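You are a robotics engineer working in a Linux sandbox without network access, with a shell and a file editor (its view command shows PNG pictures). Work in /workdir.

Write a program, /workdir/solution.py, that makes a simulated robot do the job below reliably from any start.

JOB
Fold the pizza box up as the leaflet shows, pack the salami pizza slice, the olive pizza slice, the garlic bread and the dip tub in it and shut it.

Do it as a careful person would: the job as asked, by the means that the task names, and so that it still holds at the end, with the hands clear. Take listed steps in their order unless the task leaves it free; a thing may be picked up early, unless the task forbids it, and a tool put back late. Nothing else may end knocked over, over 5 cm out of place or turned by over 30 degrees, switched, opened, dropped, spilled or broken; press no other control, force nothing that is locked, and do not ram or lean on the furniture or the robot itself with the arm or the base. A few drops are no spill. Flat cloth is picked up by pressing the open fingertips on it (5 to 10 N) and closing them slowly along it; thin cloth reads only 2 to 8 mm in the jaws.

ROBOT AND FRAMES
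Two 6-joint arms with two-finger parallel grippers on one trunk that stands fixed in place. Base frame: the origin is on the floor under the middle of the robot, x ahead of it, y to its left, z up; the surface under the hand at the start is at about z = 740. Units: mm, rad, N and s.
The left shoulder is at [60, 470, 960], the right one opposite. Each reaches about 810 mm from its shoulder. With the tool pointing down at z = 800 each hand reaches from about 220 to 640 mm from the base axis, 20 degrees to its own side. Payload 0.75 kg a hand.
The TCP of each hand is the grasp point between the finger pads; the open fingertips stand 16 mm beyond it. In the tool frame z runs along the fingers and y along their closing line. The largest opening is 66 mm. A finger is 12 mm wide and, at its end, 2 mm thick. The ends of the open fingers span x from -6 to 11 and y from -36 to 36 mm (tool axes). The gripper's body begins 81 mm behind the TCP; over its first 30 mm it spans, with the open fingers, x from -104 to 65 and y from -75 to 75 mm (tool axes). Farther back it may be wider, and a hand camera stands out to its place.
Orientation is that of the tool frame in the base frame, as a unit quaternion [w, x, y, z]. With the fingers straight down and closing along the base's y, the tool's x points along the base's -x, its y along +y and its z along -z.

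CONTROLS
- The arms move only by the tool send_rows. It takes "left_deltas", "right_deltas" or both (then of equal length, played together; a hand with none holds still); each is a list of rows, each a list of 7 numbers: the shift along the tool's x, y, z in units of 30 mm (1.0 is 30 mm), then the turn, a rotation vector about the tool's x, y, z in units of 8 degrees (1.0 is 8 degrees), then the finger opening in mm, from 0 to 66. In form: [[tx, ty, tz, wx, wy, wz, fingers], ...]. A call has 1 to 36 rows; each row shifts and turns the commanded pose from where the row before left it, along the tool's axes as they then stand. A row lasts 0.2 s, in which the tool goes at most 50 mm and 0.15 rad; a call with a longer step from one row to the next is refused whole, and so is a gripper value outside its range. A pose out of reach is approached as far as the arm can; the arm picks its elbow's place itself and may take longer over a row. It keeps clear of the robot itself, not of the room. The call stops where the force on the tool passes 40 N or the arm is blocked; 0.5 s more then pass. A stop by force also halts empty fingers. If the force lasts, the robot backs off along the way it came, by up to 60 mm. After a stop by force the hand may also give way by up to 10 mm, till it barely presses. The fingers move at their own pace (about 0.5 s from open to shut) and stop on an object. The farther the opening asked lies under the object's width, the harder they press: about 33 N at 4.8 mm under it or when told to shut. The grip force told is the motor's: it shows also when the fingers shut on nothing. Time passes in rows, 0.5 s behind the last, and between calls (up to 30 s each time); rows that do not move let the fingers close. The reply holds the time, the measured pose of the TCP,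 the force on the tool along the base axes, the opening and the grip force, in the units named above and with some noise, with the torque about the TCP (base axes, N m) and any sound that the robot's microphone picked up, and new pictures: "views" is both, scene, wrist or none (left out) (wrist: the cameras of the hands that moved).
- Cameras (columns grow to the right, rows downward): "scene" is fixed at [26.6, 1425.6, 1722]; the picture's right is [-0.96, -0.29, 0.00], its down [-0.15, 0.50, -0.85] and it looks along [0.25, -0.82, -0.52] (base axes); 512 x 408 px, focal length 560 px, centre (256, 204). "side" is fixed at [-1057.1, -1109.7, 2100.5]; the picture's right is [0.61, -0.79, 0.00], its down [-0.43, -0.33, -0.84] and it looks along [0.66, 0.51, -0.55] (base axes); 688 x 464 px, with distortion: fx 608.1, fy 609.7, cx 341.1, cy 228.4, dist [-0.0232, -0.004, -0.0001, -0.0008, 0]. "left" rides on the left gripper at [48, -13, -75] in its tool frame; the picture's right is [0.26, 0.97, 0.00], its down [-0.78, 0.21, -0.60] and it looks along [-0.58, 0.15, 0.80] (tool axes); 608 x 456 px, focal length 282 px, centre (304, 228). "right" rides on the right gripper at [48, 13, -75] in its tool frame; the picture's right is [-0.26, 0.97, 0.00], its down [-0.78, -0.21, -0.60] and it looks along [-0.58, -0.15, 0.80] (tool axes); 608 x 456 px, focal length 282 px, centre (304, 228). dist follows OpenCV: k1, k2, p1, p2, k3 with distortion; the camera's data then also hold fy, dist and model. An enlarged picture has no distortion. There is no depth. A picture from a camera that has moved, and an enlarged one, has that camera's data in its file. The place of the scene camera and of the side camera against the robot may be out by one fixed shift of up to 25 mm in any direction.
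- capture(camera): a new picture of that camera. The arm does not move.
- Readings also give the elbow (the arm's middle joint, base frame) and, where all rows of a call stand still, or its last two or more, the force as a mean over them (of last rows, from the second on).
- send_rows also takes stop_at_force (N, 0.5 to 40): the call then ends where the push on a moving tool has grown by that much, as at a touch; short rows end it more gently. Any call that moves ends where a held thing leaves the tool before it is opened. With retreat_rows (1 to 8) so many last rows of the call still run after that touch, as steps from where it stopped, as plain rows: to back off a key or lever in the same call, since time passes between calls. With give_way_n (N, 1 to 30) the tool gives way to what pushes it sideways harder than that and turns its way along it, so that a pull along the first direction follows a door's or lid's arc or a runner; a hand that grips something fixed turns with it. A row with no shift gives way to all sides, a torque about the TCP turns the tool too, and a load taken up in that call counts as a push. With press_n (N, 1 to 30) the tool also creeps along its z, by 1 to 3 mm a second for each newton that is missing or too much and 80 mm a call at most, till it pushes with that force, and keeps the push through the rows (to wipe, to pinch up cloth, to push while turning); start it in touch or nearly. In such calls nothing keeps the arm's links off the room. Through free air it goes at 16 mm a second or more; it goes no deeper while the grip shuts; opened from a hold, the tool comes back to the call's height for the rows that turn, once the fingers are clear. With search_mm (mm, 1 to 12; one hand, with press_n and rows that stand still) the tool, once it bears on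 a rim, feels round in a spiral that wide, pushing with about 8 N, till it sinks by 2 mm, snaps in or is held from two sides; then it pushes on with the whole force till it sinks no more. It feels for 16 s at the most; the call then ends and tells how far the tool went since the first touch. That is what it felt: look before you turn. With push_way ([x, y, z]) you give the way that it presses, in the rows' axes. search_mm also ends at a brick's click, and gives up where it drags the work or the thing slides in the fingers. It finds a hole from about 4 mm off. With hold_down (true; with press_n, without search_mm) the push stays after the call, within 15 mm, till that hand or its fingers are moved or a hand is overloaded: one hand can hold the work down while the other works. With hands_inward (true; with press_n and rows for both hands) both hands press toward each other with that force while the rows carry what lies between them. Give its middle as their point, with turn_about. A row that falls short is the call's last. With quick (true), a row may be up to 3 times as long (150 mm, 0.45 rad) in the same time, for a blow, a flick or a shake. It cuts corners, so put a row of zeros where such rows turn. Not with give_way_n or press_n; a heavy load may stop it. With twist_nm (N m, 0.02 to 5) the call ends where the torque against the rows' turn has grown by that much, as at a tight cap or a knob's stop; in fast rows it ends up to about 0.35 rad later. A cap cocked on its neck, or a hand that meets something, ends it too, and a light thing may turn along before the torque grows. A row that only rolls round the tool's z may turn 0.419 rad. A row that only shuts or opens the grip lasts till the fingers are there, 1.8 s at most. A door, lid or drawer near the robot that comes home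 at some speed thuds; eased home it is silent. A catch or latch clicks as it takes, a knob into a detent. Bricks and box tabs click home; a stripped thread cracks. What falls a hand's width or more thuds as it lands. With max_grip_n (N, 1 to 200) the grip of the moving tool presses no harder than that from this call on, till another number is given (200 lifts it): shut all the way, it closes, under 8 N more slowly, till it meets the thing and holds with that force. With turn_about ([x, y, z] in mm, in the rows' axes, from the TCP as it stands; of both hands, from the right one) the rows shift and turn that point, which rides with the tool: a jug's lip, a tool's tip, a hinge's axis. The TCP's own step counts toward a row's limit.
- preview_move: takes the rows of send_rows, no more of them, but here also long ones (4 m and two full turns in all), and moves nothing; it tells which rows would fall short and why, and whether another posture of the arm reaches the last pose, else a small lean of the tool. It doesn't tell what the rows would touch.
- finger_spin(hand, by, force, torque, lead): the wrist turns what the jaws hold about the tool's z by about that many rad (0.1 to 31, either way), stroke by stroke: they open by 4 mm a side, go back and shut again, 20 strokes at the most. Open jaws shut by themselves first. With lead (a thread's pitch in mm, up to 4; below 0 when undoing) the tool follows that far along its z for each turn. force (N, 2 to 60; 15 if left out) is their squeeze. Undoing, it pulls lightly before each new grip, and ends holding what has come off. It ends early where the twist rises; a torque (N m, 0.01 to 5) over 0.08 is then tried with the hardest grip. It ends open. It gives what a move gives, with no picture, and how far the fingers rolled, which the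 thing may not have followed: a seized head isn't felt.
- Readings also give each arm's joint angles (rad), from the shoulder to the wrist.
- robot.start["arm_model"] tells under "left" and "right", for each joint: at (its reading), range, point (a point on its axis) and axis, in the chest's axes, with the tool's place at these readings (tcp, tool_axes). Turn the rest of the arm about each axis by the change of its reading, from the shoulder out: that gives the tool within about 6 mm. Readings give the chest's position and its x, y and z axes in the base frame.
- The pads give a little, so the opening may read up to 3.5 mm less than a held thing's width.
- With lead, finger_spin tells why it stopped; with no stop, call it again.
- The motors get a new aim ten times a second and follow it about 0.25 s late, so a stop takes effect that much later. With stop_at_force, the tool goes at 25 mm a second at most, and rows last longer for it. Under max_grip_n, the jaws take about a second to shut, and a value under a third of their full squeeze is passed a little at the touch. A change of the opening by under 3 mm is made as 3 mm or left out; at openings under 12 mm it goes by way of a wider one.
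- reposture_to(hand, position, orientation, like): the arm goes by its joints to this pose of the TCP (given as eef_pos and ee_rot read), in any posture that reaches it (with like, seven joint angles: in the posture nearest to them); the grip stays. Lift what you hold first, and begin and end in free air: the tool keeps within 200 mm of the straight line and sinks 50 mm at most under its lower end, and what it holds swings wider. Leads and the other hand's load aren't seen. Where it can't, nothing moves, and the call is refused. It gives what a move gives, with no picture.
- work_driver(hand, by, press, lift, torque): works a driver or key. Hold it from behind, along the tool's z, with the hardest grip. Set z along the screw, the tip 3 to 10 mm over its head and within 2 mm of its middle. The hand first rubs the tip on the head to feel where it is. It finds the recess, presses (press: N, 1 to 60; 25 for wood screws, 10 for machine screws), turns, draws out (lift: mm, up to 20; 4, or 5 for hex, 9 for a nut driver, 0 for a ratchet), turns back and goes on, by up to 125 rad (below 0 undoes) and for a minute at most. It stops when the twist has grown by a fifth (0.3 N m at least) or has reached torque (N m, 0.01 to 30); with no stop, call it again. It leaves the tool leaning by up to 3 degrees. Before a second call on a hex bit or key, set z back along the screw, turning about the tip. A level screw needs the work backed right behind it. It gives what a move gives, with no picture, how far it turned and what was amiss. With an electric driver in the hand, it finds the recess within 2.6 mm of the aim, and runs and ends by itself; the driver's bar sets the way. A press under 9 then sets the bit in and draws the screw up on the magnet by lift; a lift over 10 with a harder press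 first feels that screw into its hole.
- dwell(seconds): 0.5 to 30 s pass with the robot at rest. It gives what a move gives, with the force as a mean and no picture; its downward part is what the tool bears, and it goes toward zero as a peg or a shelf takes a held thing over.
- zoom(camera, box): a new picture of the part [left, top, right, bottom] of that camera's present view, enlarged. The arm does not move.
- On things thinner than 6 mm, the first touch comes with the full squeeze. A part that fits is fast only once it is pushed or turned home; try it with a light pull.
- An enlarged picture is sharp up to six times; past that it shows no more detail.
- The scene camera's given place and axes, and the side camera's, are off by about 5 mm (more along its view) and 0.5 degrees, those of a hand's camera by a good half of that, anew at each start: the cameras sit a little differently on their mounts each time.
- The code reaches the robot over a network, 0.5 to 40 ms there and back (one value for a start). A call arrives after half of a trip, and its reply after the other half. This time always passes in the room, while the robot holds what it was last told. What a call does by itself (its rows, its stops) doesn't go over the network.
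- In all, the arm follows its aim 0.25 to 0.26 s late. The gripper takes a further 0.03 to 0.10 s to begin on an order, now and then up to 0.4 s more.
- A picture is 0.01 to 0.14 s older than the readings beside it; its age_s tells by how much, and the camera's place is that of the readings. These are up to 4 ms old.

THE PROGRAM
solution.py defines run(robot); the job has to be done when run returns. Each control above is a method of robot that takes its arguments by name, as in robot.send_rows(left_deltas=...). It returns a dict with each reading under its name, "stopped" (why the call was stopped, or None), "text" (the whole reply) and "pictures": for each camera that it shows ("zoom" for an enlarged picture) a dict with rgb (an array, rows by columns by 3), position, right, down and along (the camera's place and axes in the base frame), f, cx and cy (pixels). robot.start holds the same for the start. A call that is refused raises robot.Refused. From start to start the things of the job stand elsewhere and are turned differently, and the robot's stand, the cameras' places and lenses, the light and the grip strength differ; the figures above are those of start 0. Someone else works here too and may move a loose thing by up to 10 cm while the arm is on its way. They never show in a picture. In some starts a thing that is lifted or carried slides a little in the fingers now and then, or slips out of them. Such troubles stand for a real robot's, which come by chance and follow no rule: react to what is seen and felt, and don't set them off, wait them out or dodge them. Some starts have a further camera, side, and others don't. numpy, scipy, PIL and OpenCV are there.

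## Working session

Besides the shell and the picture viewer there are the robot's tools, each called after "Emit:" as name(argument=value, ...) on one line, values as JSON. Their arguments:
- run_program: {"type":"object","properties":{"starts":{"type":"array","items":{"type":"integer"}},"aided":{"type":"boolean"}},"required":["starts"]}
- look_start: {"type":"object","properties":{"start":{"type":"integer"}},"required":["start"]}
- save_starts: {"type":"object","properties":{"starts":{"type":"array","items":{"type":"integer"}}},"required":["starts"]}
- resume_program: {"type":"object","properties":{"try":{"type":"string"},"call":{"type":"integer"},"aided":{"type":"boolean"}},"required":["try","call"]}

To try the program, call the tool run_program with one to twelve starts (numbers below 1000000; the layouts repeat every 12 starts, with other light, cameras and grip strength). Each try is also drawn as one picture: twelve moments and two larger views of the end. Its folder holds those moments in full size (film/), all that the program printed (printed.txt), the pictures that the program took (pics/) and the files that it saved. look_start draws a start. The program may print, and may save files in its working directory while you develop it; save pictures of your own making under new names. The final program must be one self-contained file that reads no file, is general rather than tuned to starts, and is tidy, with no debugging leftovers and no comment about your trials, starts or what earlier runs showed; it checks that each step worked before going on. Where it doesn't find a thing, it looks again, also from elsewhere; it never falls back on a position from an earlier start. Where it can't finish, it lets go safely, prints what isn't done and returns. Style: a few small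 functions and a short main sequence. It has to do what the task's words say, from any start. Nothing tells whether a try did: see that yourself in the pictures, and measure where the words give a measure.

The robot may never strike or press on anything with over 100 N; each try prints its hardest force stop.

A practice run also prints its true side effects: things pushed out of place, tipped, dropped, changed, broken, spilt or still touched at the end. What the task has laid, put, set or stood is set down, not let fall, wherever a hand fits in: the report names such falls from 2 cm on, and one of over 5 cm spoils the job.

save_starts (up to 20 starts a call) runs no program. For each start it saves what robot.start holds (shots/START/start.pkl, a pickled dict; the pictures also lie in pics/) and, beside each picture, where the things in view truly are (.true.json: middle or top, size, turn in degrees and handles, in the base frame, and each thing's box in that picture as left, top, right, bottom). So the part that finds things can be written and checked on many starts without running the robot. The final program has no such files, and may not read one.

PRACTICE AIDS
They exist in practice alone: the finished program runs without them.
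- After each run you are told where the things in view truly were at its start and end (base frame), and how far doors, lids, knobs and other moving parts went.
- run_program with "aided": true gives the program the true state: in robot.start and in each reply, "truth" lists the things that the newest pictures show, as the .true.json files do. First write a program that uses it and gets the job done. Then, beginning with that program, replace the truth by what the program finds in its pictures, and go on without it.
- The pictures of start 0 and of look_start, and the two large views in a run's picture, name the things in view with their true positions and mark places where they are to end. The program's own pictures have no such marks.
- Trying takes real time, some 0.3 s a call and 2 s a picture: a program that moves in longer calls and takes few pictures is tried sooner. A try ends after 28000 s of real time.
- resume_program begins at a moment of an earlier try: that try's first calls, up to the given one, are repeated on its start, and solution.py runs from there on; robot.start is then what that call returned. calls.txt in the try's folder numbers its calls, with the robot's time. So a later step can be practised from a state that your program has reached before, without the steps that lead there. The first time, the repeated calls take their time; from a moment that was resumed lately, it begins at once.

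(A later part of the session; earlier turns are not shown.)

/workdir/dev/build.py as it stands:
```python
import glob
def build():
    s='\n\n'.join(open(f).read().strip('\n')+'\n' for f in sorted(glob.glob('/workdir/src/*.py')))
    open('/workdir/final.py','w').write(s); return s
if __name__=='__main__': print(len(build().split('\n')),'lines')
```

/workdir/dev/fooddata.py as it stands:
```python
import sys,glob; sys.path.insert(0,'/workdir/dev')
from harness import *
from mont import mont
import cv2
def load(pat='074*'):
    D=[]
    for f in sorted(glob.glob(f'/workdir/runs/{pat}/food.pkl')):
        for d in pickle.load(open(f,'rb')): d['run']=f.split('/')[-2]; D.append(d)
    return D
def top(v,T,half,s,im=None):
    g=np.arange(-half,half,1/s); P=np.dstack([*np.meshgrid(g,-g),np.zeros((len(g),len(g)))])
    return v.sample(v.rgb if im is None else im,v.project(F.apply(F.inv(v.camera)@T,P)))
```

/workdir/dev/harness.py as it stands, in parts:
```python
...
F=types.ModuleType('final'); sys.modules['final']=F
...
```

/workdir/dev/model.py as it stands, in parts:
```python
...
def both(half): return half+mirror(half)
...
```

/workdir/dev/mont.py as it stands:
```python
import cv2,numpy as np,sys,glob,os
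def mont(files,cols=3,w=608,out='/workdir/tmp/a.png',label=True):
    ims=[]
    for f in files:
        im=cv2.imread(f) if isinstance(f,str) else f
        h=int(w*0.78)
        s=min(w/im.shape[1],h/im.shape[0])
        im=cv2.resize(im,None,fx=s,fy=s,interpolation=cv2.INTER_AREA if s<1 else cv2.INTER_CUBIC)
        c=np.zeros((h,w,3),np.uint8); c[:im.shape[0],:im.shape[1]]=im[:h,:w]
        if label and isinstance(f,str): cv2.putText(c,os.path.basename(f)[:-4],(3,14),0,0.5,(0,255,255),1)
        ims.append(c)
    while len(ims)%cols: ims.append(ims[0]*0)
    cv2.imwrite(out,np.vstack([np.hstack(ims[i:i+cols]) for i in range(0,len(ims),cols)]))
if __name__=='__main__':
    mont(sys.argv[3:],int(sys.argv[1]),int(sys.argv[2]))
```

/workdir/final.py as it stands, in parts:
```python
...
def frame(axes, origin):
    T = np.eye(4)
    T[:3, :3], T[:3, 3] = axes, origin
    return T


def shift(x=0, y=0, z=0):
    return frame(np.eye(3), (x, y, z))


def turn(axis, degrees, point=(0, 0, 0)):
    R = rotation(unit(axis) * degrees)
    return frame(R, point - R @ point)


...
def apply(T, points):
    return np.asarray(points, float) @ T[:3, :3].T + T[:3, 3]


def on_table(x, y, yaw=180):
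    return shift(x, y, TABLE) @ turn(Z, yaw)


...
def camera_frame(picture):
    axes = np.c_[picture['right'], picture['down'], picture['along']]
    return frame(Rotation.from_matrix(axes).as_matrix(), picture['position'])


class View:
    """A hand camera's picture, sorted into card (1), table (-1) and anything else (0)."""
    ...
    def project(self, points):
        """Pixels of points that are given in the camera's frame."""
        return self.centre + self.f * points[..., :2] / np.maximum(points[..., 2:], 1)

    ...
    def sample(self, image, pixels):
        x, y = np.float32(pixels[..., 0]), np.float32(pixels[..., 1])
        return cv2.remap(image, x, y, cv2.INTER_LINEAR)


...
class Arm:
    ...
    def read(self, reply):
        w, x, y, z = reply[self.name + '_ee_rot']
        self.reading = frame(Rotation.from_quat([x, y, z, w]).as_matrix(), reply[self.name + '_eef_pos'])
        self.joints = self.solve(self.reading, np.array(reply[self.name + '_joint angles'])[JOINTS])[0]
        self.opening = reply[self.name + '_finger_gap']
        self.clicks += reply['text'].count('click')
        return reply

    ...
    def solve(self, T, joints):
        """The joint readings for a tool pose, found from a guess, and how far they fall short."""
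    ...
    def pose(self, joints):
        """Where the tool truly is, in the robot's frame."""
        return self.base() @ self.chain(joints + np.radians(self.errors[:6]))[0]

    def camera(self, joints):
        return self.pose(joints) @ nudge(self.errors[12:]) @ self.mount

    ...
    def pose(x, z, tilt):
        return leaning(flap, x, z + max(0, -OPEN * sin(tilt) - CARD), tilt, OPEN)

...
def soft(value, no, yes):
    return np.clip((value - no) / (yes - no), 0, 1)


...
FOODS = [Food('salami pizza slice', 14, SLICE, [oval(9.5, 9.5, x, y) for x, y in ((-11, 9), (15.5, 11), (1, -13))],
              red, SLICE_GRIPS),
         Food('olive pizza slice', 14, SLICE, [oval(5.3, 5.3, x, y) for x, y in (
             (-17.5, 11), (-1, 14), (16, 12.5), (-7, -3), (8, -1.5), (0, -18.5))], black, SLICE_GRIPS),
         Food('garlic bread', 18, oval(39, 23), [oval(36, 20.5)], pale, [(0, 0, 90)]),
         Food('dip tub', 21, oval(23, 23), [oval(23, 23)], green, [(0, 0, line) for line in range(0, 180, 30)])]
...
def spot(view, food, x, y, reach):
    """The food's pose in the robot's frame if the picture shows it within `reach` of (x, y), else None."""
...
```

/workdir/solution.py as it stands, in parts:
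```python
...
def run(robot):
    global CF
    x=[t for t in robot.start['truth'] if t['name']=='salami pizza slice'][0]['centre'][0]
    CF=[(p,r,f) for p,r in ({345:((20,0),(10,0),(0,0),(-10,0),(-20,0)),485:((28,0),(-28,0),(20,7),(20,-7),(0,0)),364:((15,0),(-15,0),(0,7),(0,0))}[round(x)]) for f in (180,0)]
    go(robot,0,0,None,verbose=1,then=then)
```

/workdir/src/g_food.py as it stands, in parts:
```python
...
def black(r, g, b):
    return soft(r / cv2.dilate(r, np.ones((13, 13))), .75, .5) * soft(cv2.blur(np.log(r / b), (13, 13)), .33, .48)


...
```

Emit:
run_program(starts=[13,21,3], aided=true)

```text
start 13: the program ran to its end; ended at 521 s after 366 calls; force stops 0; side effects: none; picture: runs/079_start13/film.png
truly, at the start (base frame, mm): pizza box middle [384.0, -146.0, 741.0], turned 176.0 degrees; salami pizza slice middle [345.0, 281.0, 762.0], turned -5.0 degrees; pizza box inside top [384.0, -147.0, 743.0], turned 176.0 degrees; olive pizza slice middle [440.0, 286.0, 762.0], turned 170.0 degrees; garlic bread middle [530.0, 265.0, 761.0], turned -92.0 degrees; dip tub middle [607.0, 254.0, 763.0], turned -98.0 degrees; pizza box right front ear middle [272.0, -11.0, 741.0], turned to -0.0 degrees (shut 90.0, open 0.0); pizza box right side middle [264.0, -138.0, 741.0], turned to 0.0 degrees (shut 90.0, open 0.0); pizza box front wall middle [392.0, -20.0, 741.0], turned to -0.0 degrees (shut 90.0, open 0.0); pizza box wall top middle [394.0, 7.0, 741.0], turned to 0.0 degrees (shut 90.0, open 0.0); pizza box inner wall middle [396.0, 34.0, 741.0], turned to 0.0 degrees (shut 90.0, open 0.0); pizza board middle [467.0, 273.0, 746.0], turned -98.0 degrees; pizza box right back ear middle [256.0, -263.0, 741.0], turned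 to 0.0 degrees (shut 90.0, open 0.0); pizza box back wall middle [376.0, -271.0, 741.0], turned to -0.0 degrees (shut 90.0, open 0.0); pizza box left front ear middle [513.0, -26.0, 741.0], turned to -0.0 degrees (shut 90.0, open 0.0); pizza box left side middle [504.0, -154.0, 741.0], turned to 0.0 degrees (shut 90.0, open 0.0)
truly, at the end (base frame, mm): pizza box middle [384.0, -146.0, 741.0], turned 176.0 degrees; salami pizza slice middle [336.0, 304.0, 762.0], turned -10.0 degrees; pizza box inside top [384.0, -147.0, 743.0], turned 176.0 degrees; olive pizza slice middle [440.0, 288.0, 762.0], turned 168.0 degrees; garlic bread middle [529.0, 265.0, 761.0], turned -92.0 degrees; dip tub middle [606.0, 254.0, 763.0], turned -98.0 degrees; pizza board middle [466.0, 274.0, 746.0], turned -98.0 degrees; pizza box inner wall middle [396.0, 34.0, 741.0], turned to 0.0 degrees (shut 90.0, open 0.0); pizza box lid middle [368.0, -391.0, 741.0], turned to 0.0 degrees (shut 90.0, open 0.0); pizza box lid flap middle [361.0, -507.0, 741.0], turned to 0.0 degrees (shut 90.0, open 0.0); pizza box wall top middle [394.0, 7.0, 741.0], turned to 0.0 degrees (shut 90.0, open 0.0); pizza box left lid wing middle [479.0, -402.0, 741.0], turned to 0.0 degrees (shut 90.0, open 0.0); pizza box right lid wing middle [257.0, -388.0, 741.0], turned to 0.0 degrees (shut 90.0, open 0.0); pizza box front wall middle [392.0, -20.0, 741.0], turned to -0.0 degrees (shut 90.0, open 0.0); pizza box back wall middle [376.0, -271.0, 741.0], turned to -0.0 degrees (shut 90.0, open 0.0); pizza box left front ear middle [513.0, -26.0, 741.0], turned to -0.0 degrees (shut 90.0, open 0.0)
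truly, parts that move: pizza box right front ear turns from 90 (shut) to 0 (open) degrees: -0 at the start, -0 to -0 on the way, -0 at the end; pizza box right side turns from 90 (shut) to 0 (open) degrees: 0 at the start, 0 to 0 on the way, 0 at the end; pizza box front wall turns from 90 (shut) to 0 (open) degrees: -0 at the start, -0 to -0 on the way, -0 at the end; pizza box wall top turns from 90 (shut) to 0 (open) degrees: 0 at the start, 0 to 0 on the way, 0 at the end; pizza box inner wall turns from 90 (shut) to 0 (open) degrees: 0 at the start, 0 to 0 on the way, 0 at the end; pizza box right back ear turns from 90 (shut) to 0 (open) degrees: 0 at the start, 0 to 0 on the way, 0 at the end; pizza box back wall turns from 90 (shut) to 0 (open) degrees: -0 at the start, -0 to -0 on the way, -0 at the end; pizza box left front ear turns from 90 (shut) to 0 (open) degrees: -0 at the start, -0 to -0 on the way, -0 at the end

== s0 @26 (384,-146,176) 
seek@28 0.69 
 sal 20 0 180 [ 3.9 -1. ] z 0.1 58/2 54/2 54/2 54/2 UP 54/2 (69,-422,58 y179 t0) 54/2 (66,-421,60 y179 t0) 
 sal 20 0 0 [-1.7 -1.7] z 0.8 55/4 53/1 52/2 52/2 UP 52/2 (70,-421,55 y180 t0) 52/2 (66,-419,58 y-179 t1) 
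 sal 10 0 180 [-1.5 -1.6] z 0.3 53/6 50/11 49/2 49/2 UP 49/2 (70,-424,55 y-179 t1) 49/2 (68,-421,57 y180 t0) 
 sal 10 0 0 [-1.8 -2. ] z 0.8 55/3 46/1 36/7 
 sal 0 0 180 [-1.5 -1.9] z -0.0 55/2 51/2 51/2 51/2 UP 51/1 (76,-443,56 y177 t0) 51/2 (76,-443,57 y177 t0) 
 sal 0 0 0 [-1.7 -1.8] z 0.4 54/0 50/0 49/3 48/3 UP 48/2 (76,-442,56 y177 t0) 48/2 (75,-443,58 y177 t0) 
 sal -10 0 180 [-1.8 -2. ] z -0.4 55/4 51/3 48/1 48/3 UP 48/3 (78,-445,57 y173 t0) 48/3 (79,-445,58 y173 t0) seek@203 0.55 [0.38 none (-26,-435,12 y-6 t0)] seek@212 0.56 
 oli 20 0 0 [-1.7 -1.8] z -0.2 56/2 52/2 52/2 52/2 UP 52/2 (-26,-436,55 y-6 t0) 52/2 (-28,-435,59 y-7 t0) 
 oli 10 0 180 [-1.3 -1.4] z -0.6 55/2 52/11 49/3 49/4 UP 49/4 (-24,-435,56 y-7 t0) 49/3 (-24,-435,59 y-7 t0) 
 oli 10 0 0 [-1.7 -1.8] z 0.5 56/4 52/5 51/3 51/3 UP 51/3 (-23,-435,56 y-8 t0) 51/2 (-24,-433,57 y-8 t0) 
 oli 0 0 180 [-1.8 -1.8] z -1.5 54/0 50/12 47/0 46/4 UP 46/4 (-27,-435,51 y-8 t0) 46/4 (-28,-434,54 y-8 t0) 
 oli 0 0 0 [4.1 1.6] z -0.7 54/4 51/9 48/8 48/3 UP 48/4 (-26,-435,54 y-8 t0) 48/4 (-27,-434,57 y-8 t0) 
 oli -10 0 180 [-1.6 -1.8] z -1.4 55/2 51/11 49/3 49/4 UP 49/4 (-26,-437,57 y-8 t0) 49/3 (-26,-437,59 y-8 t0) 454s

start 21: the program ran to its end; ended at 549 s after 384 calls; force stops 0; side effects: salami pizza slice was let fall 4 cm into its place; picture: runs/079_start21/film.png
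truly, at the start (base frame, mm): pizza box middle [313.0, -106.0, 741.0], turned 143.0 degrees; salami pizza slice middle [485.0, 385.0, 762.0], turned -142.0 degrees; pizza box inside top [312.0, -107.0, 743.0], turned 143.0 degrees; olive pizza slice middle [419.0, 316.0, 762.0], turned 33.0 degrees; garlic bread middle [339.0, 271.0, 761.0], turned 131.0 degrees; dip tub middle [275.0, 226.0, 763.0], turned 125.0 degrees; pizza box right front ear middle [294.0, 69.0, 741.0], turned to 0.0 degrees (shut 90.0, open 0.0); pizza box right side middle [217.0, -33.0, 741.0], turned to 0.0 degrees (shut 90.0, open 0.0); pizza box front wall middle [389.0, -5.0, 741.0], turned to -0.0 degrees (shut 90.0, open 0.0); pizza box wall top middle [406.0, 17.0, 741.0], turned to -0.0 degrees (shut 90.0, open 0.0); pizza box inner wall middle [422.0, 38.0, 741.0], turned to -0.0 degrees (shut 90.0, open 0.0); pizza board middle [390.0, 307.0, 746.0], turned 125.0 degrees; pizza box right back ear middle [142.0, -133.0, 741.0], turned to 0.0 degrees (shut 90.0, open 0.0); pizza box left front ear middle [486.0, -76.0, 741.0], turned to -0.0 degrees (shut 90.0, open 0.0); pizza box back wall middle [238.0, -206.0, 741.0], turned to -0.0 degrees (shut 90.0, open 0.0); pizza box left side middle [410.0, -178.0, 741.0], turned to 0.0 degrees (shut 90.0, open 0.0)
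truly, at the end (base frame, mm): pizza box middle [385.0, -107.0, 741.0], turned 141.0 degrees; salami pizza slice middle [464.0, 372.0, 762.0], turned -119.0 degrees; pizza box inside top [384.0, -108.0, 743.0], turned 141.0 degrees; olive pizza slice middle [395.0, 318.0, 761.0], turned 43.0 degrees; garlic bread middle [339.0, 270.0, 761.0], turned 131.0 degrees; dip tub middle [275.0, 225.0, 763.0], turned 125.0 degrees; pizza board middle [390.0, 307.0, 746.0], turned 125.0 degrees; pizza box right front ear middle [372.0, 68.0, 742.0], turned to 0.0 degrees (shut 90.0, open 0.0); pizza box left lid wing middle [314.0, -370.0, 742.0], turned to 0.0 degrees (shut 90.0, open 0.0); pizza box inner wall middle [499.0, 33.0, 742.0], turned to 0.0 degrees (shut 90.0, open 0.0); pizza box wall top middle [482.0, 12.0, 742.0], turned to 0.0 degrees (shut 90.0, open 0.0); pizza box left back ear middle [400.0, -280.0, 742.0], turned to 0.1 degrees (shut 90.0, open 0.0); pizza box front wall middle [465.0, -9.0, 742.0], turned to 0.1 degrees (shut 90.0, open 0.0); pizza box lid middle [230.0, -298.0, 742.0], turned to -0.0 degrees (shut 90.0, open 0.0); pizza box lid flap middle [157.0, -388.0, 742.0], turned to 0.0 degrees (shut 90.0, open 0.0); pizza box right side middle [292.0, -31.0, 742.0], turned to 0.1 degrees (shut 90.0, open 0.0)
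truly, parts that move: pizza box right front ear turns from 90 (shut) to 0 (open) degrees: 0 at the start, 0 to 0 on the way, 0 at the end; pizza box right side turns from 90 (shut) to 0 (open) degrees: 0 at the start, 0 to 0.1 on the way, 0.1 at the end; pizza box front wall turns from 90 (shut) to 0 (open) degrees: -0 at the start, -0 to 0.1 on the way, 0.1 at the end; pizza box wall top turns from 90 (shut) to 0 (open) degrees: -0 at the start, -0 to -0 on the way, 0 at the end; pizza box inner wall turns from 90 (shut) to 0 (open) degrees: -0 at the start, -0 to -0 on the way, 0 at the end; pizza box right back ear turns from 90 (shut) to 0 (open) degrees: 0 at the start, 0 to 0.3 on the way, 0.3 at the end; pizza box left front ear turns from 90 (shut) to 0 (open) degrees: -0 at the start, -0 to -0 on the way, 0 at the end; pizza box back wall turns from 90 (shut) to 0 (open) degrees: -0 at the start, -0 to 0.1 on the way, 0 at the end
[e-5,4,2] 
== s0 @33 (385,-107,141) 
seek@35 0.64 
 sal 28 0 180 [ 2.3 -1.4] z -2.2 57/4 54/4 53/3 52/2 UP 51/3 (232,-446,52 y76 t0) 51/2 (231,-444,56 y76 t0) 
 sal 28 0 0 [-2.7 -2.8] z 1.1 56/4 52/3 51/2 51/2 UP 50/3 (234,-446,56 y77 t1) 50/2 (230,-446,59 y77 t1) 
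 sal -28 0 180 [-2.2 -2.3] z -1.7 52/0 48/2 47/3 46/3  >>102 ['stopped in row 4 (left hand): the held thing left the tool; the comman'] UP 22/0 (232,-446,12 y77 t0) 0/0 (232,-446,12 y77 t0) 
 sal -28 0 0 [-0.8 -1.3] z -0.0 51/0 47/2 45/2 44/2  >>127 ['stopped in row 4 (left hand): the held thing left the tool; the comman'] UP 23/0 (232,-441,12 y79 t0) 0/8 (232,-441,12 y79 t0) 
 sal 20 7 180 [-1.9 -2.1] z 1.0 54/3 51/4 49/2 48/2  >>151 ['stopped in row 5 (left hand): the held thing left the tool; the comman'] UP 18/0 (230,-438,12 y83 t0) 0/0 (230,-438,12 y83 t0) 
 sal 20 7 0 [-2.6 -3.1] z -1.2 56/4 52/3 50/3 50/3 UP 50/2 (227,-438,54 y86 t1)  >>177 ['stopped in row 5 (left hand): the held thing left the tool; the comman'] 0/16 (263,-423,12 y93 t0) 
 sal 20 -7 180 [2.3 2. ] z -0.4 48/0 34/0 seek@204 0.57 
 oli 28 0 180 [-0.6 -0.7] z -0.3 56/4 53/4 52/3 52/2 UP 52/2 (238,-344,52 y-107 t1) 51/3 (236,-345,55 y-107 t1) 
 oli 28 0 0 [-1.  -2.1] z -0.3 56/3 48/5 43/3 38/2 
 oli -28 0 180 [-1.5 -1.9] z -1.3 52/2 51/3 50/3 50/2 UP 49/3 (256,-348,55 y-103 t1) 48/3 (256,-348,58 y-103 t1) 
 oli -28 0 0 [7.1 2.2] z 0.3 51/0 46/6 45/3 44/2  >>297 ['stopped in row 4 (left hand): the held thing left the tool; the comman'] UP 17/0 (258,-343,11 y-103 t0) 0/2 (258,-343,11 y-103 t0) 
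 oli 20 7 180 [ 1.4 -1.7] z -1.8 57/3 54/3 53/2 52/3 UP 52/2 (256,-340,53 y-100 t1) 52/3 (255,-342,57 y-100 t1) 
 oli 20 7 0 [2.5 1.1] z -0.8 55/1 51/1 50/3 48/3 UP 32/0 (259,-339,11 y-97 t0) 0/8 (259,-339,11 y-97 t0) 
 oli 20 -7 0 [-1.9 -2.1] z -1.8 57/4 55/4 53/2 53/3 UP 52/2 (261,-334,55 y-98 t0) 52/2 (260,-335,58 y-98 t0) 447s

start 3: the program ran to its end; ended at 558 s after 380 calls; force stops 0; side effects: none; picture: runs/079_start3/film.png
truly, at the start (base frame, mm): pizza box middle [381.0, -133.0, 741.0], turned 175.0 degrees; salami pizza slice middle [364.0, 436.0, 762.0], turned -51.0 degrees; pizza box inside top [381.0, -135.0, 743.0], turned 175.0 degrees; olive pizza slice middle [434.0, 370.0, 762.0], turned 124.0 degrees; garlic bread middle [480.0, 291.0, 761.0], turned -138.0 degrees; dip tub middle [526.0, 228.0, 763.0], turned -144.0 degrees; pizza box front wall middle [392.0, -8.0, 741.0], turned to -0.0 degrees (shut 90.0, open 0.0); pizza box wall top middle [395.0, 19.0, 741.0], turned to -0.0 degrees (shut 90.0, open 0.0); pizza box right front ear middle [273.0, 5.0, 741.0], turned to -0.0 degrees (shut 90.0, open 0.0); pizza box inner wall middle [397.0, 46.0, 741.0], turned to 0.0 degrees (shut 90.0, open 0.0); pizza box right side middle [261.0, -122.0, 741.0], turned to 0.0 degrees (shut 90.0, open 0.0); pizza box left front ear middle [513.0, -17.0, 741.0], turned to -0.0 degrees (shut 90.0, open 0.0); pizza box left side middle [501.0, -144.0, 741.0], turned to 0.0 degrees (shut 90.0, open 0.0); pizza board middle [443.0, 342.0, 746.0], turned -144.0 degrees; pizza box back wall middle [369.0, -258.0, 741.0], turned to -0.0 degrees (shut 90.0, open 0.0); pizza box right back ear middle [249.0, -247.0, 741.0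], turned to 0.0 degrees (shut 90.0, open 0.0)
truly, at the end (base frame, mm): pizza box middle [381.0, -133.0, 741.0], turned 175.0 degrees; salami pizza slice middle [355.0, 441.0, 762.0], turned -50.0 degrees; pizza box inside top [381.0, -135.0, 743.0], turned 175.0 degrees; olive pizza slice middle [441.0, 378.0, 762.0], turned 124.0 degrees; garlic bread middle [480.0, 291.0, 761.0], turned -138.0 degrees; dip tub middle [526.0, 228.0, 763.0], turned -144.0 degrees; pizza board middle [443.0, 342.0, 746.0], turned -144.0 degrees; pizza box lid flap middle [347.0, -494.0, 741.0], turned to 0.0 degrees (shut 90.0, open 0.0); pizza box lid middle [358.0, -378.0, 741.0], turned to 0.0 degrees (shut 90.0, open 0.0); pizza box left lid wing middle [468.0, -392.0, 741.0], turned to 0.0 degrees (shut 90.0, open 0.0); pizza box right lid wing middle [247.0, -371.0, 741.0], turned to 0.0 degrees (shut 90.0, open 0.0); pizza box back wall middle [369.0, -258.0, 741.0], turned to -0.0 degrees (shut 90.0, open 0.0); pizza box left back ear middle [489.0, -269.0, 741.0], turned to 0.0 degrees (shut 90.0, open 0.0); pizza box inner wall middle [397.0, 46.0, 741.0], turned to 0.0 degrees (shut 90.0, open 0.0); pizza box right back ear middle [249.0, -247.0, 741.0], turned to 0.0 degrees (shut 90.0, open 0.0); pizza box wall top middle [395.0, 19.0, 741.0], turned to -0.0 degrees (shut 90.0, open 0.0)
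truly, parts that move: pizza box front wall turns from 90 (shut) to 0 (open) degrees: -0 at the start, -0 to -0 on the way, -0 at the end; pizza box wall top turns from 90 (shut) to 0 (open) degrees: -0 at the start, -0 to -0 on the way, -0 at the end; pizza box right front ear turns from 90 (shut) to 0 (open) degrees: -0 at the start, -0 to -0 on the way, -0 at the end; pizza box inner wall turns from 90 (shut) to 0 (open) degrees: 0 at the start, 0 to 0 on the way, 0 at the end; pizza box right side turns from 90 (shut) to 0 (open) degrees: 0 at the start, 0 to 0 on the way, 0 at the end; pizza box left front ear turns from 90 (shut) to 0 (open) degrees: -0 at the start, -0 to -0 on the way, -0 at the end; pizza box left side turns from 90 (shut) to 0 (open) degrees: 0 at the start, 0 to 0 on the way, 0 at the end; pizza box back wall turns from 90 (shut) to 0 (open) degrees: -0 at the start, -0 to -0 on the way, -0 at the end

== s0 @26 (381,-133,175) 
seek@30 0.67 
 sal 15 0 180 [-1.2 -1.4] z -0.2 54/4 52/2 51/2 50/3 UP 50/2 (70,-566,58 y134 t0) 50/2 (68,-567,57 y135 t0) 
 sal 15 0 0 [-1.7 -2. ] z -0.1 57/4 54/2 53/2 53/2 UP 53/2 (70,-566,56 y133 t0) 53/2 (67,-565,55 y133 t0) 
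 sal -15 0 180 [-1.9 -2.1] z -0.8 52/5 50/2 49/2 48/2 UP 48/3 (73,-568,57 y133 t1) 48/2 (72,-568,55 y133 t0) 
 sal -15 0 0 [-1.4 -1.6] z 0.3 52/4 49/2 48/2 48/3 UP 48/3 (77,-566,55 y133 t0) 48/2 (76,-567,54 y133 t1) 
 sal 0 7 180 [-1.4 -2.1] z -0.7 54/0 50/2 49/2 48/3 UP 48/2 (75,-567,57 y133 t0) 48/2 (74,-570,60 y133 t0) 
 sal 0 7 0 [-1.5 -1.6] z 0.9 54/0 51/7 50/3 50/2 UP 50/2 (76,-567,57 y133 t0) 50/2 (75,-569,57 y133 t1) 
 sal 0 0 180 [-1.9 -2.2] z -1.3 54/1 51/2 50/3 50/3 UP 50/2 (78,-568,58 y135 t0) 50/2 (76,-568,59 y135 t0) seek@205 0.70 
 oli 15 0 180 [-0.5 -0.8] z -1.1 57/6 54/2 54/2 54/3 UP 54/2 (-8,-508,56 y-51 t0) 54/2 (-9,-508,58 y-51 t0) 
 oli 15 0 0 [-1.7 -1.9] z 0.1 58/4 56/2 55/3 55/2 UP 54/2 (-13,-507,57 y-52 t0) 54/3 (-14,-508,58 y-52 t0) 
 oli -15 0 180 [-1.8 -1.9] z -0.5 54/4 52/1 51/2 50/2 UP 50/2 (-12,-510,56 y-52 t1) 50/2 (-14,-510,58 y-52 t1) 
 oli -15 0 0 [-0.9 -1.1] z -0.7 53/0 50/8 49/2 48/4 UP 48/3 (-10,-512,54 y-52 t0) 48/3 (-12,-512,56 y-52 t0) 
 oli 0 7 180 [-1.3 -1.4] z -1.1 52/4 49/2 48/2 48/2 UP 48/1 (-12,-511,56 y-52 t0) 47/3 (-14,-511,57 y-53 t0) 
 oli 0 7 0 [-1.5 -1.7] z -1.4 56/4 54/4 53/4 52/2 UP 52/3 (-12,-513,57 y-53 t0) 52/2 (-14,-513,59 y-53 t0) 
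 oli 0 0 180 [-1.6 -1.7] z 0.0 55/3 52/8 50/2 50/2 UP 50/3 (-13,-515,56 y-51 t0) 50/2 (-15,-514,57 y-51 t0) 474s
```

```bash
cd /workdir; grep -n capture runs/079_start13/calls.txt | sed -n '33,42p' | tr '\n' ' '; ls runs/079_start13/pics/*left.png | sed -n '26,33p'; python3 dev/mont.py 3 520 $(ls runs/079_start13/pics/*left.png | sed -n '27,32p')
```

```text
158:158 229.1 s capture 161:161 237.6 s capture 166:166 241.9 s capture 168:168 247.8 s capture 181:181 260.6 s capture 184:184 269.1 s capture 189:189 273.5 s capture 191:191 276.8 s capture 193:193 281.3 s capture 195:195 283.9 s capture runs/079_start13/pics/169_left.png
runs/079_start13/pics/185_left.png
runs/079_start13/pics/188_left.png
runs/079_start13/pics/194_left.png
runs/079_start13/pics/196_left.png
runs/079_start13/pics/210_left.png
runs/079_start13/pics/214_left.png
runs/079_start13/pics/219_left.png
```

View /workdir/tmp/a.png

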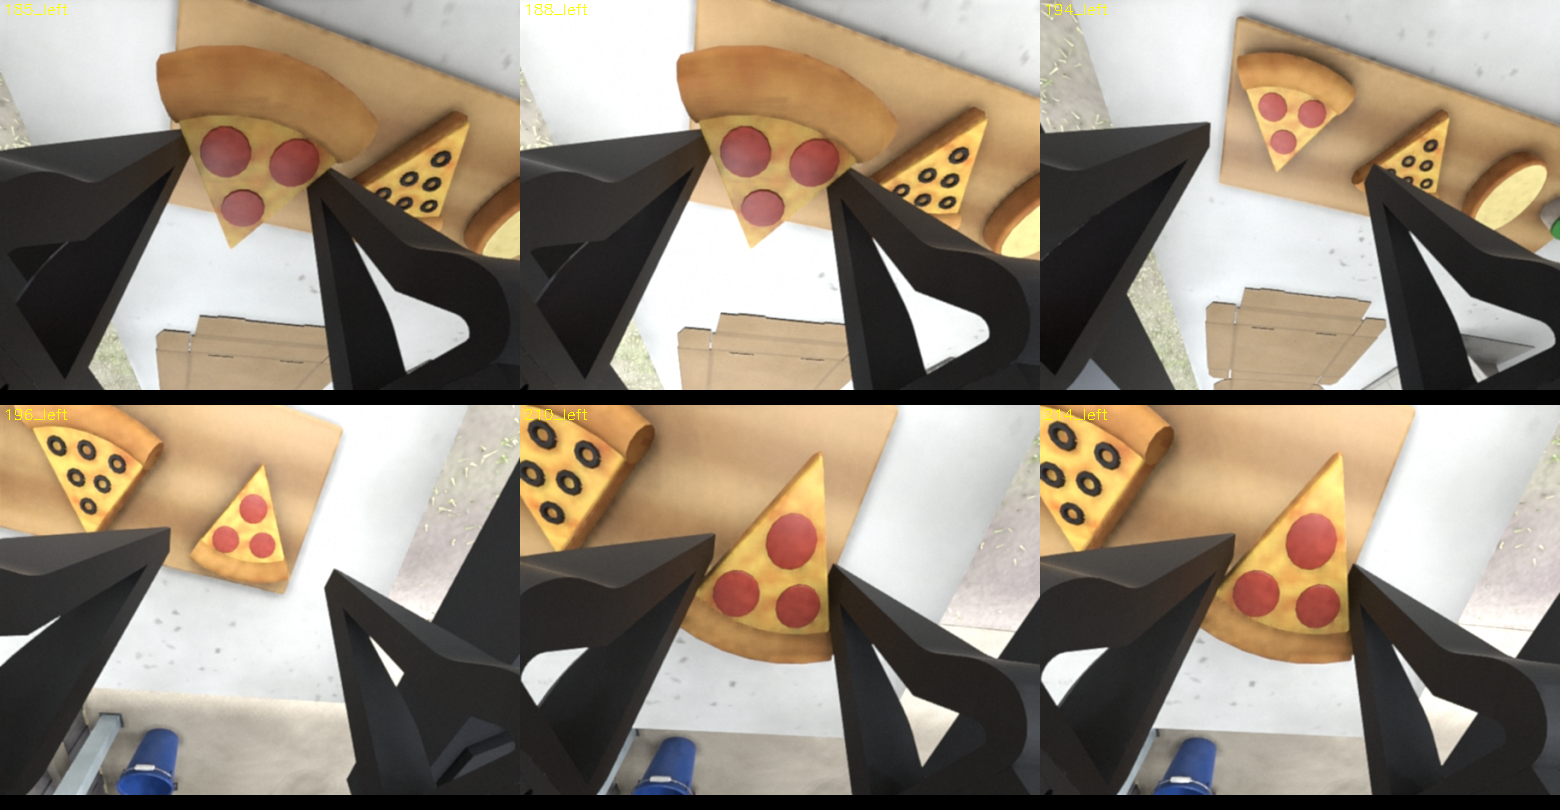

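```bash
cd /workdir; cat > dev/pic.py <<'E'
"""pic.py RUN cols width call... : montage of the hand pictures taken at or just before these calls"""
import sys,glob,os,subprocess
run,cols,w,*calls=sys.argv[1:]
d=f'/workdir/runs/{run}'
caps=[int(l.split()[0]) for l in open(d+'/calls.txt') if l.split()[-1]=='capture']
pics=sorted((f for f in glob.glob(d+'/pics/*.png') if not os.path.basename(f).startswith('000')),key=lambda f:int(os.path.basename(f).split('_')[0]))
caps=caps[-len(pics):] if len(pics)<=len(caps) else caps; pics=pics[-len(caps):]
m=dict(zip(caps,pics)); fs=[]
for c in calls:
    if '-' in c: a,b=map(int,c.split('-')); fs+=[m[k] for k in caps if a<=k<=b]
    else: fs.append(m[max(k for k in caps if k<=int(c))])
print([os.path.basename(f) for f in fs])
subprocess.run(['python3','/workdir/dev/mont.py',cols,w,*fs])
E
python3 dev/pic.py 079_start13 3 520 203-215
```

```text
['235_left.png', '237_left.png', '240_left.png', '243_left.png', '245_left.png', '247_left.png']
```

View /workdir/tmp/a.png

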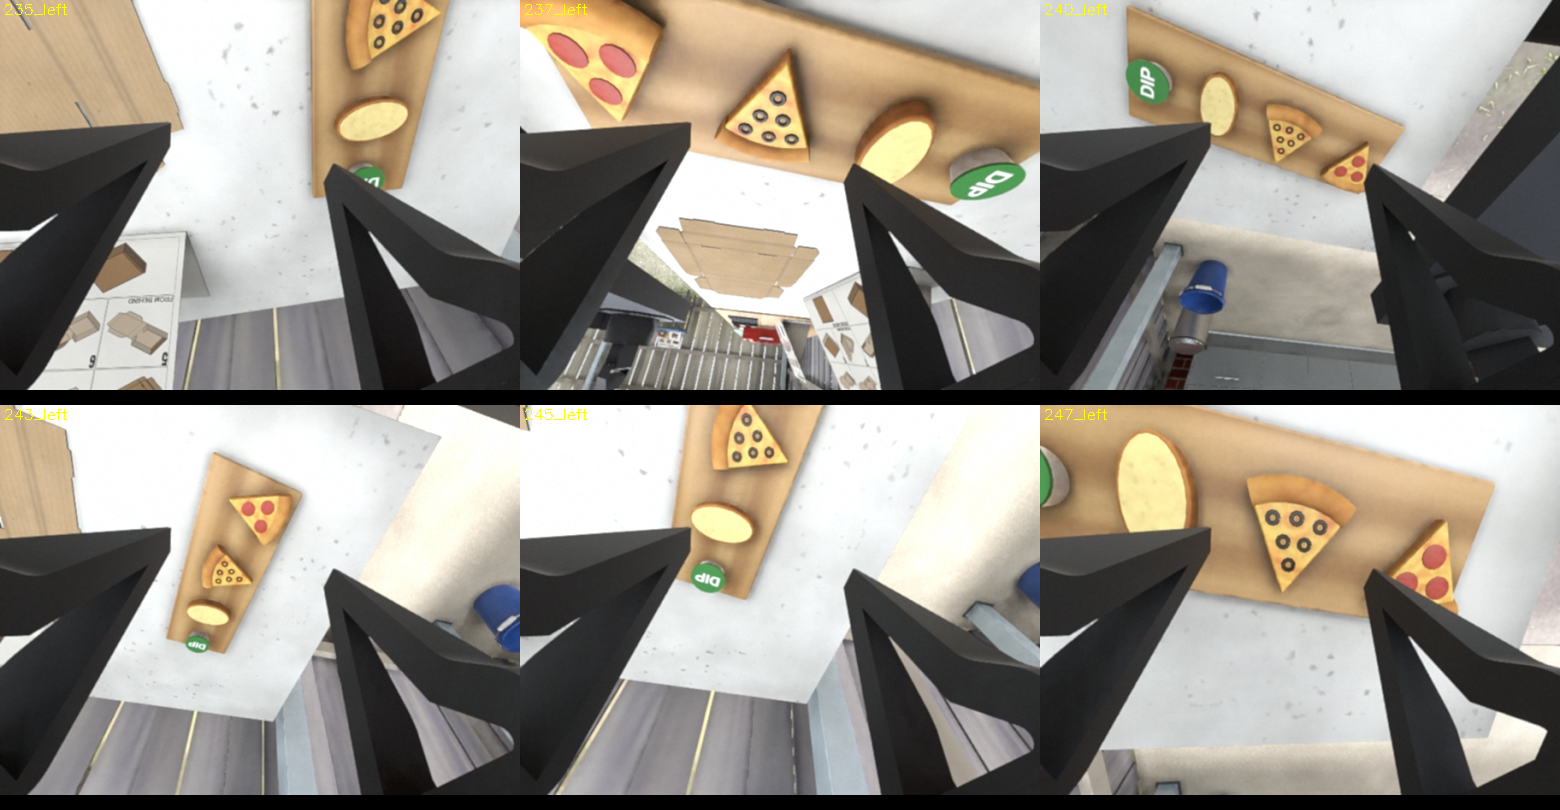

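```bash
cd /workdir; cat > dev/fooddata2.py <<'E'
"""views of the left camera from earlier runs, with calibrated cameras"""
import sys,glob,json,os; sys.path.insert(0,'/workdir/dev')
from harness import *
import cv2
def views(run,state='s0.pkl',first=34):
    d=f'/workdir/runs/{run}'
    left,right,B,ang,E,things,n=pickle.load(open(f'{d}/{state}','rb'))
    r=np.array([.26,.97,0]); j0=json.load(open('/workdir/start0/pics/000_left.json'))
    p0=pickle.load(open('/workdir/shots/0/start.pkl','rb')); w,x,y,z=p0['left_ee_rot']
    mount=F.inv(F.frame(F.Rotation.from_quat([x,y,z,w]).as_matrix(),p0['left_eef_pos']))@F.camera_frame(p0['pictures']['left'])
    for f in sorted(glob.glob(d+'/pics/*left.json'),key=lambda f:int(os.path.basename(f).split('_')[0])):
        k=int(os.path.basename(f).split('_')[0])
        if k<first: continue
        j=json.load(open(f)); T=F.camera_frame(j)@F.inv(mount)
        x,y,_=T[:3,3]-left.pivots[1]; wa=np.arctan2(y,x)*left.axes[0,2]
        q=min((left.solve(T,np.array([wa,.3,1.4,0,1.3,ro])) for ro in (0,-2,2)),key=lambda f:f[1]+.1*abs(f[0][3]))[0]
        j['rgb']=cv2.imread(f[:-4]+'png')[...,::-1]
        yield k,F.View(j,left.camera(q)),left.pose(q),things
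def top(v,x,y,z,half,s,im=None):
    g=np.arange(-half,half,1/s); P=np.dstack([*np.meshgrid(x+g,y-g),np.full((len(g),len(g)),z)])
    return v.sample(v.rgb if im is None else im,v.project(F.apply(F.inv(v.camera),P)))
E
cat > tmp/t.py <<'E'
import sys; sys.path.insert(0,'/workdir/dev')
from fooddata2 import *
rows=[]
for run,ks in (('079_start13',(235,237,240,243,247)),('079_start21',None),('079_start3',None)):
    out_=[]
    for k,v,T,things in views(run):
        c=things['olive pizza slice']['centre']
        if T[2,3]<830: continue
        p=F.spot(v,F.FOODS[1],c[0],c[1],40); out_.append(f'{k}:{F.spot.score:.2f}')
        if ks and k in ks:
            im=top(v,c[0],c[1],766,60,1); r,g,b=cv2.split(im+1e-3)
            a=[im,*[np.dstack([m]*3) for m in (F.soft(r/cv2.dilate(r,np.ones((13,13))),.75,.5),F.soft(cv2.blur(np.log(r/b),(13,13)),.33,.48))]]
            rows.append(np.vstack(a))
    print(run,' '.join(out_))
cv2.imwrite('tmp/a.png',cv2.resize(np.clip(np.hstack(rows)[...,::-1]*255,0,255).astype('u1'),None,fx=2.2,fy=2.2))
E
python3 tmp/t.py
```

```text
079_start13 36:0.46 38:0.82 65:0.81 68:0.77 93:0.78 96:0.76 122:0.80 124:0.75 140:0.75 143:0.79 167:0.75 169:0.51 194:0.64 196:0.71 219:0.79 221:0.44 223:0.31 226:0.44 228:0.33 230:0.00 232:0.10 235:0.56 237:0.38 240:0.43 243:0.28 245:0.55 247:0.70 271:0.73 274:0.50 298:0.52 300:0.72 324:0.70 327:0.66 352:0.65 354:0.74 381:0.77 383:0.77 407:0.74
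079_start21 36:0.00 39:0.00 42:0.38 46:0.54 49:0.68 80:0.72 83:0.38 107:0.35 110:0.31 134:0.31 137:0.88 162:0.86 165:0.76 189:0.79 191:0.34 215:0.34 217:0.78 234:0.72 238:0.57 240:0.79 267:0.80 270:0.77 287:0.76 290:0.66 317:0.63 319:0.80 344:0.84 348:0.80 374:0.80 376:0.72 401:0.74 403:0.76 427:0.78
079_start3 36:0.31 38:0.27 41:0.80 69:0.81 72:0.75 97:0.76 101:0.69 126:0.72 129:0.70 154:0.69 157:0.70 180:0.72 182:0.65 204:0.68 206:0.75 230:0.80 233:0.33 235:0.25 238:0.71 240:0.59 265:0.65 267:0.76 289:0.76 292:0.75 317:0.75 319:0.80 343:0.76 346:0.53 370:0.60 372:0.74 397:0.75 399:0.61 423:0.64
```

View /workdir/tmp/a.png

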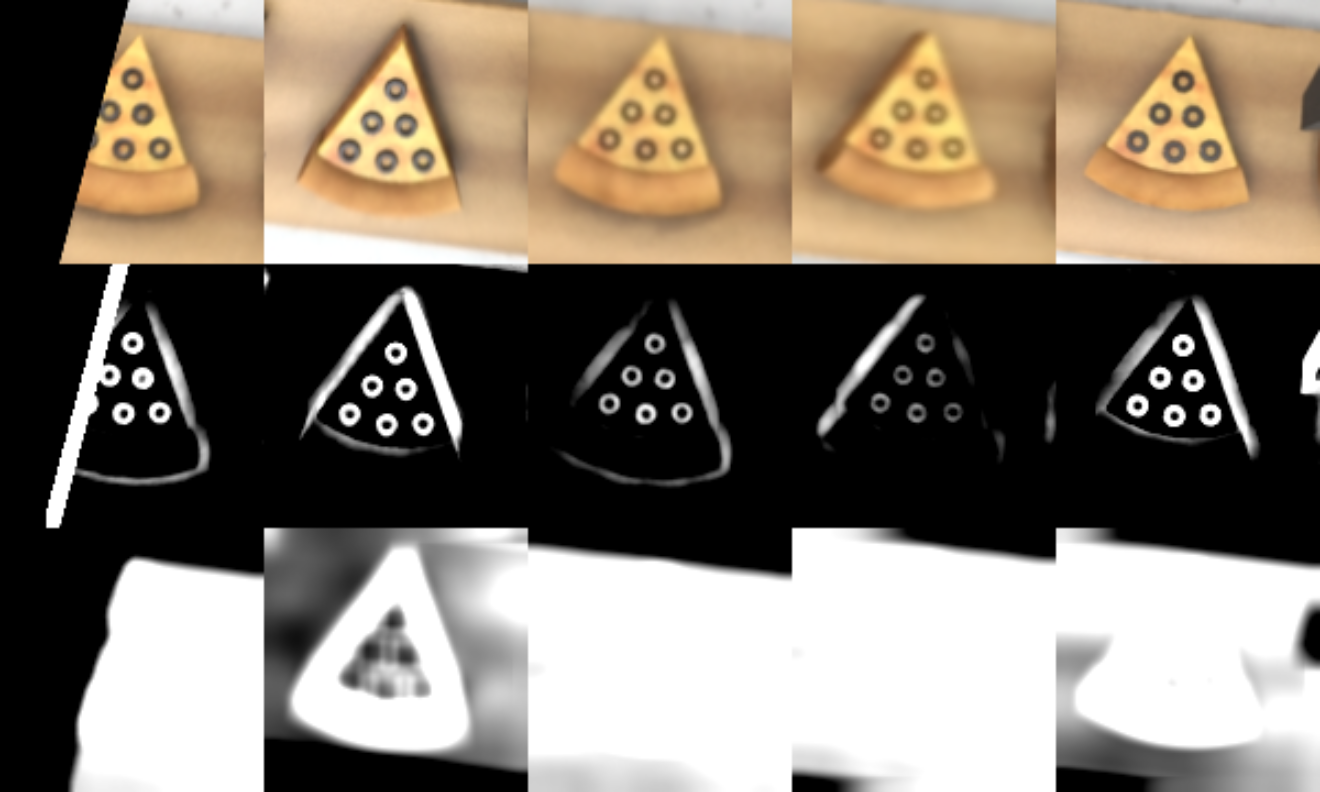

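```bash
cd /workdir; python3 - <<'E'
s=open('src/g_food.py').read()
s=s.replace("soft(r / cv2.dilate(r, np.ones((13, 13))), .75, .5) * soft(cv2.blur(np.log(r / b), (13, 13)), .33, .48)","soft(r / cv2.dilate(r, np.ones((13, 13))), .85, .6) * soft(cv2.blur(np.log(r / b), (13, 13)), .15, .3)")
open('src/g_food.py','w').write(s)
E
cat > tmp/t.py <<'E'
import sys; sys.path.insert(0,'/workdir/dev')
from fooddata2 import *
for run,lim in (('079_start13',247),('079_start21',215),('079_start3',238)):
    V=[x for x in views(run) if x[2][2,3]>830]
    for f in F.FOODS[1:]:
        A=[];P=[];sc=[];false=[]
        for k,v,T,things in V:
            if 'oli' in f.name and k>lim: continue
            c=things[f.name]['centre']; p=F.spot(v,f,c[0],c[1],30); s=F.spot.score
            if s>.62:
                d=p[:3,3]+(0,0,f.top)-v.camera[:3,3]; A.append(d[:2]/-d[2]); P.append(p[:2,3]-c[:2]); sc.append(s)
        A=np.array(A);P=np.array(P); n=len(A)
        if n<3: continue
        M=np.c_[np.tile(np.eye(2),(n,1)),A.ravel()]; x=np.linalg.lstsq(M,P.ravel(),rcond=None)[0]
        print(run,f.name[:3],n,'p0,dh',x,'rms',(P.ravel()-M@x).std().round(1),'raw',P.std(0),'score',np.round(np.median(sc),2))
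    # false positives: best score with the true food blanked out
    for f in F.FOODS:
        best=[]
        for k,v,T,things in V[::3]:
            c=things[f.name]['centre']; v2=pickle.loads(pickle.dumps(v))
            g=np.array([(c[0]+70*F.cos(t),c[1]+70*F.sin(t),766) for t in range(0,360,20)]); px=v.project(F.apply(F.inv(v.camera),g))
            cv2.fillPoly(v2.rgb,[np.int32(np.clip(px,-5e3,5e3))],(1,1,1))
            F.spot(v2,f,470,210,290); best.append(F.spot.score)
        print('  false',f.name[:3],np.sort(best)[-4:].round(2)*100,end='')
    print()
E
time python3 tmp/t.py
```

```text
079_start13 oli 22 p0,dh [-4.5  5.4  3. ] rms 0.9 raw [1.5 1.4] score 0.79
079_start13 gar 29 p0,dh [-4.6  7.2  1.8] rms 0.9 raw [1.3 0.9] score 0.85
079_start13 dip 14 p0,dh [-5.   9.1  1.7] rms 0.7 raw [0.8 1. ] score 0.69
  false sal [1. 1. 5. 9.]  false oli [26. 29. 30. 32.]  false gar [37. 38. 40. 51.]  false dip [ 0.  7. 23. 46.]
079_start21 oli 11 p0,dh [-5.   1.6  1.9] rms 1.1 raw [1.9 1.1] score 0.82
079_start21 gar 20 p0,dh [-4.2 -0.5  0.9] rms 1.4 raw [1.7 1.3] score 0.82
079_start21 dip 6 p0,dh [-4.4 -0.7 -0.5] rms 1.1 raw [0.8 1.4] score 0.72
  false sal [2. 3. 3. 4.]  false oli [27. 28. 28. 36.]  false gar [28. 34. 38. 38.]  false dip [0. 0. 0. 0.]
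079_start3 oli 15 p0,dh [-4.3 -5.3  3.1] rms 0.9 raw [0.5 1.9] score 0.84
079_start3 gar 22 p0,dh [-3.5 -6.   1.4] rms 1.7 raw [1.9 1.7] score 0.9
079_start3 dip 13 p0,dh [-4.2 -7.2  0.2] rms 1.6 raw [1.9 1.2] score 0.67
  false sal [1. 1. 2. 2.]  false oli [27. 28. 28. 31.]  false gar [35. 39. 39. 39.]  false dip [0. 0. 0. 0.]
real	2m42.496s
user	2m6.362s
sys	0m1.508s
```

```bash
cd /workdir; cat > src/g_food.py <<'E'
# ---------------------------------------------------------------- the food

Food = namedtuple('Food', 'name top outline marks tint lines pitch')
LOOKOUTS = [(460, 320, 230, 0), (440, 200, 240, 90), (290, 300, 240, 0), (440, 400, 220, -90), (370, 130, 220, -90),
            (300, 130, 220, 0), (450, 160, 200, -30)]
CORNERS = [(41, -39), (-41, -39), (41, 43), (-41, 43)]


def oval(a, b, x=0, y=0):
    return np.array([(x + a * cos(t), y + b * sin(t), 0) for t in range(0, 360, 10)])


def soft(value, no, yes):
    return np.clip((value - no) / (yes - no), 0, 1)


def hue(r, g, b):
    """Near 0 for yellow and near 1 for red, whatever the camera's saturation."""
    return np.log(r / g) / np.maximum(np.log(r / b), .3)


def red(r, g, b):
    return soft(hue(r, g, b), .5, .72)


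def black(r, g, b):
    return soft(r / cv2.dilate(r, np.ones((13, 13))), .85, .6) * soft(cv2.blur(np.log(r / b), (13, 13)), .15, .3)


def pale(r, g, b):
    return soft(hue(r, g, b), .36, .26) * soft(np.log(r / b), .16, .26)


def green(r, g, b):
    return soft(np.log(g / r), .1, .3)


# A food's frame lies under its middle, and it is known by marks of one tint on its top.  `lines` are the headings
# of the tool's closing line on it, each with a handicap: a slice is a wedge, and is held best by the edges of the pads.
SLICE = np.array([(0, -41, 0)] + [(82 * sin(t), 82 * cos(t) - 41, 0) for t in range(-28, 29, 7)])
FOODS = [Food('salami pizza slice', 15, SLICE, [oval(9.5, 9.5, x, y) for x, y in ((-11, 9), (15.5, 11), (1, -13))],
              red, {180: 0, 0: 40}, 12),
         Food('olive pizza slice', 16.5, SLICE, [oval(5.3, 5.3, x, y) for x, y in (
             (-17.5, 11), (-1, 14), (16, 12.5), (-7, -3), (8, -1.5), (0, -18.5))], black, {180: 0, 0: 40}, 12),
         Food('garlic bread', 19, oval(39, 23), [oval(36, 20.5)], pale, {90: 0, 270: 0}, 0),
         Food('dip tub', 21.5, oval(23, 23), [oval(23, 23)], green, dict.fromkeys(range(0, 360, 30), 0), 0)]


def stencil(food, pose):
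    """Weights, one to the mm, that give the share of tint on a food's marks less the share just around them."""
    marks = [np.int32((mark @ pose[:2, :3].T + 45) * 16) + 6 for mark in food.marks]
    on = cv2.resize(cv2.fillPoly(np.zeros((364, 364), 'f4'), marks, 1, shift=2), (91, 91), interpolation=cv2.INTER_AREA)
    around = cv2.dilate(on, cv2.getStructuringElement(cv2.MORPH_ELLIPSE, (9, 9))) - on
    return on / on.sum() - around / around.sum()


def spot(view, food, guess, reach, swing):
    """The food's pose in the robot's frame, on the board or the table, if the picture shows it near the guess."""
    def match(ground, yaws):
        steps = np.arange(-reach - 45, reach + 46)
        plane = np.dstack([*np.meshgrid(guess[0, 3] + steps, guess[1, 3] + steps), 0 * steps[:, None] * steps + ground])
        pixels = view.project(apply(inv(view.camera) @ shift(z=food.top), plane))
        tint = food.tint(*cv2.split(view.sample(view.rgb, pixels) + 1e-3))
        for yaw in yaws:
            pose = guess @ turn(Z, yaw)
            _, score, _, (column, row) = cv2.minMaxLoc(cv2.matchTemplate(tint, stencil(food, pose), cv2.TM_CCORR))
            yield score, yaw, frame(pose[:3, :3], plane[row + 45, column + 45])

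    yaw = max(match(BOARD, range(-swing, swing + 1, 10)), key=lambda found: found[0])[1]
    fine = range(yaw - 6, yaw + 7)
    spot.both = [max(s for s, *_ in match(g, fine)) for g in (BOARD, TABLE + CARD / 2)]
    score, _, pose = max((*match(BOARD, fine), *match(TABLE + CARD / 2, fine)), key=lambda found: found[0])
    spot.score = score
    return pose if score > .55 else None
E
cat > tmp/t.py <<'E'
import sys; sys.path.insert(0,'/workdir/dev')
from fooddata2 import *
from fooddata import load
R={f.name:[] for f in F.FOODS}
def test(v,f,c):
    p=F.spot(v,f,F.on_table(c[0],c[1],0),100,180)
    if p is not None: R[f.name].append((F.norm(p[:3,3]-v.camera[:3,3]),F.spot.both[0]-F.spot.both[1],F.spot.score))
for run in ('079_start13','079_start21','079_start3'):
    for k,v,T,things in views(run):
        if T[2,3]>830:
            for f in F.FOODS: test(v,f,things[f.name]['centre'])
for d in load():
    for f in F.FOODS: test(F.View(d['pic'],d['camera']),f,d['things'][f.name]['centre'])
for n,r in R.items():
    r=np.array(r)
    for a,b in ((0,200),(200,280),(280,999)):
        q=r[(r[:,0]>a)&(r[:,0]<=b)]
        if len(q): print(n[:3],a,len(q),'margin%',np.percentile(q[:,1]*100,(0,10,50,90)),'score',np.percentile(q[:,2]*100,(10,50)))
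E
time python3 tmp/t.py
```

```text
Traceback (most recent call last):
  File "/workdir/tmp/t.py", line 2, in <module>
    from fooddata2 import *
  File "/workdir/dev/fooddata2.py", line 3, in <module>
    from harness import *
  File "/workdir/dev/harness.py", line 86, in <module>
    wrap('plan',after_plan)
    ~~~~^^^^^^^^^^^^^^^^^^^
  File "/workdir/dev/harness.py", line 36, in wrap
    f=getattr(F,name)
AttributeError: module 'final' has no attribute 'plan'

real	0m2.934s
user	0m1.470s
sys	0m0.250s
```

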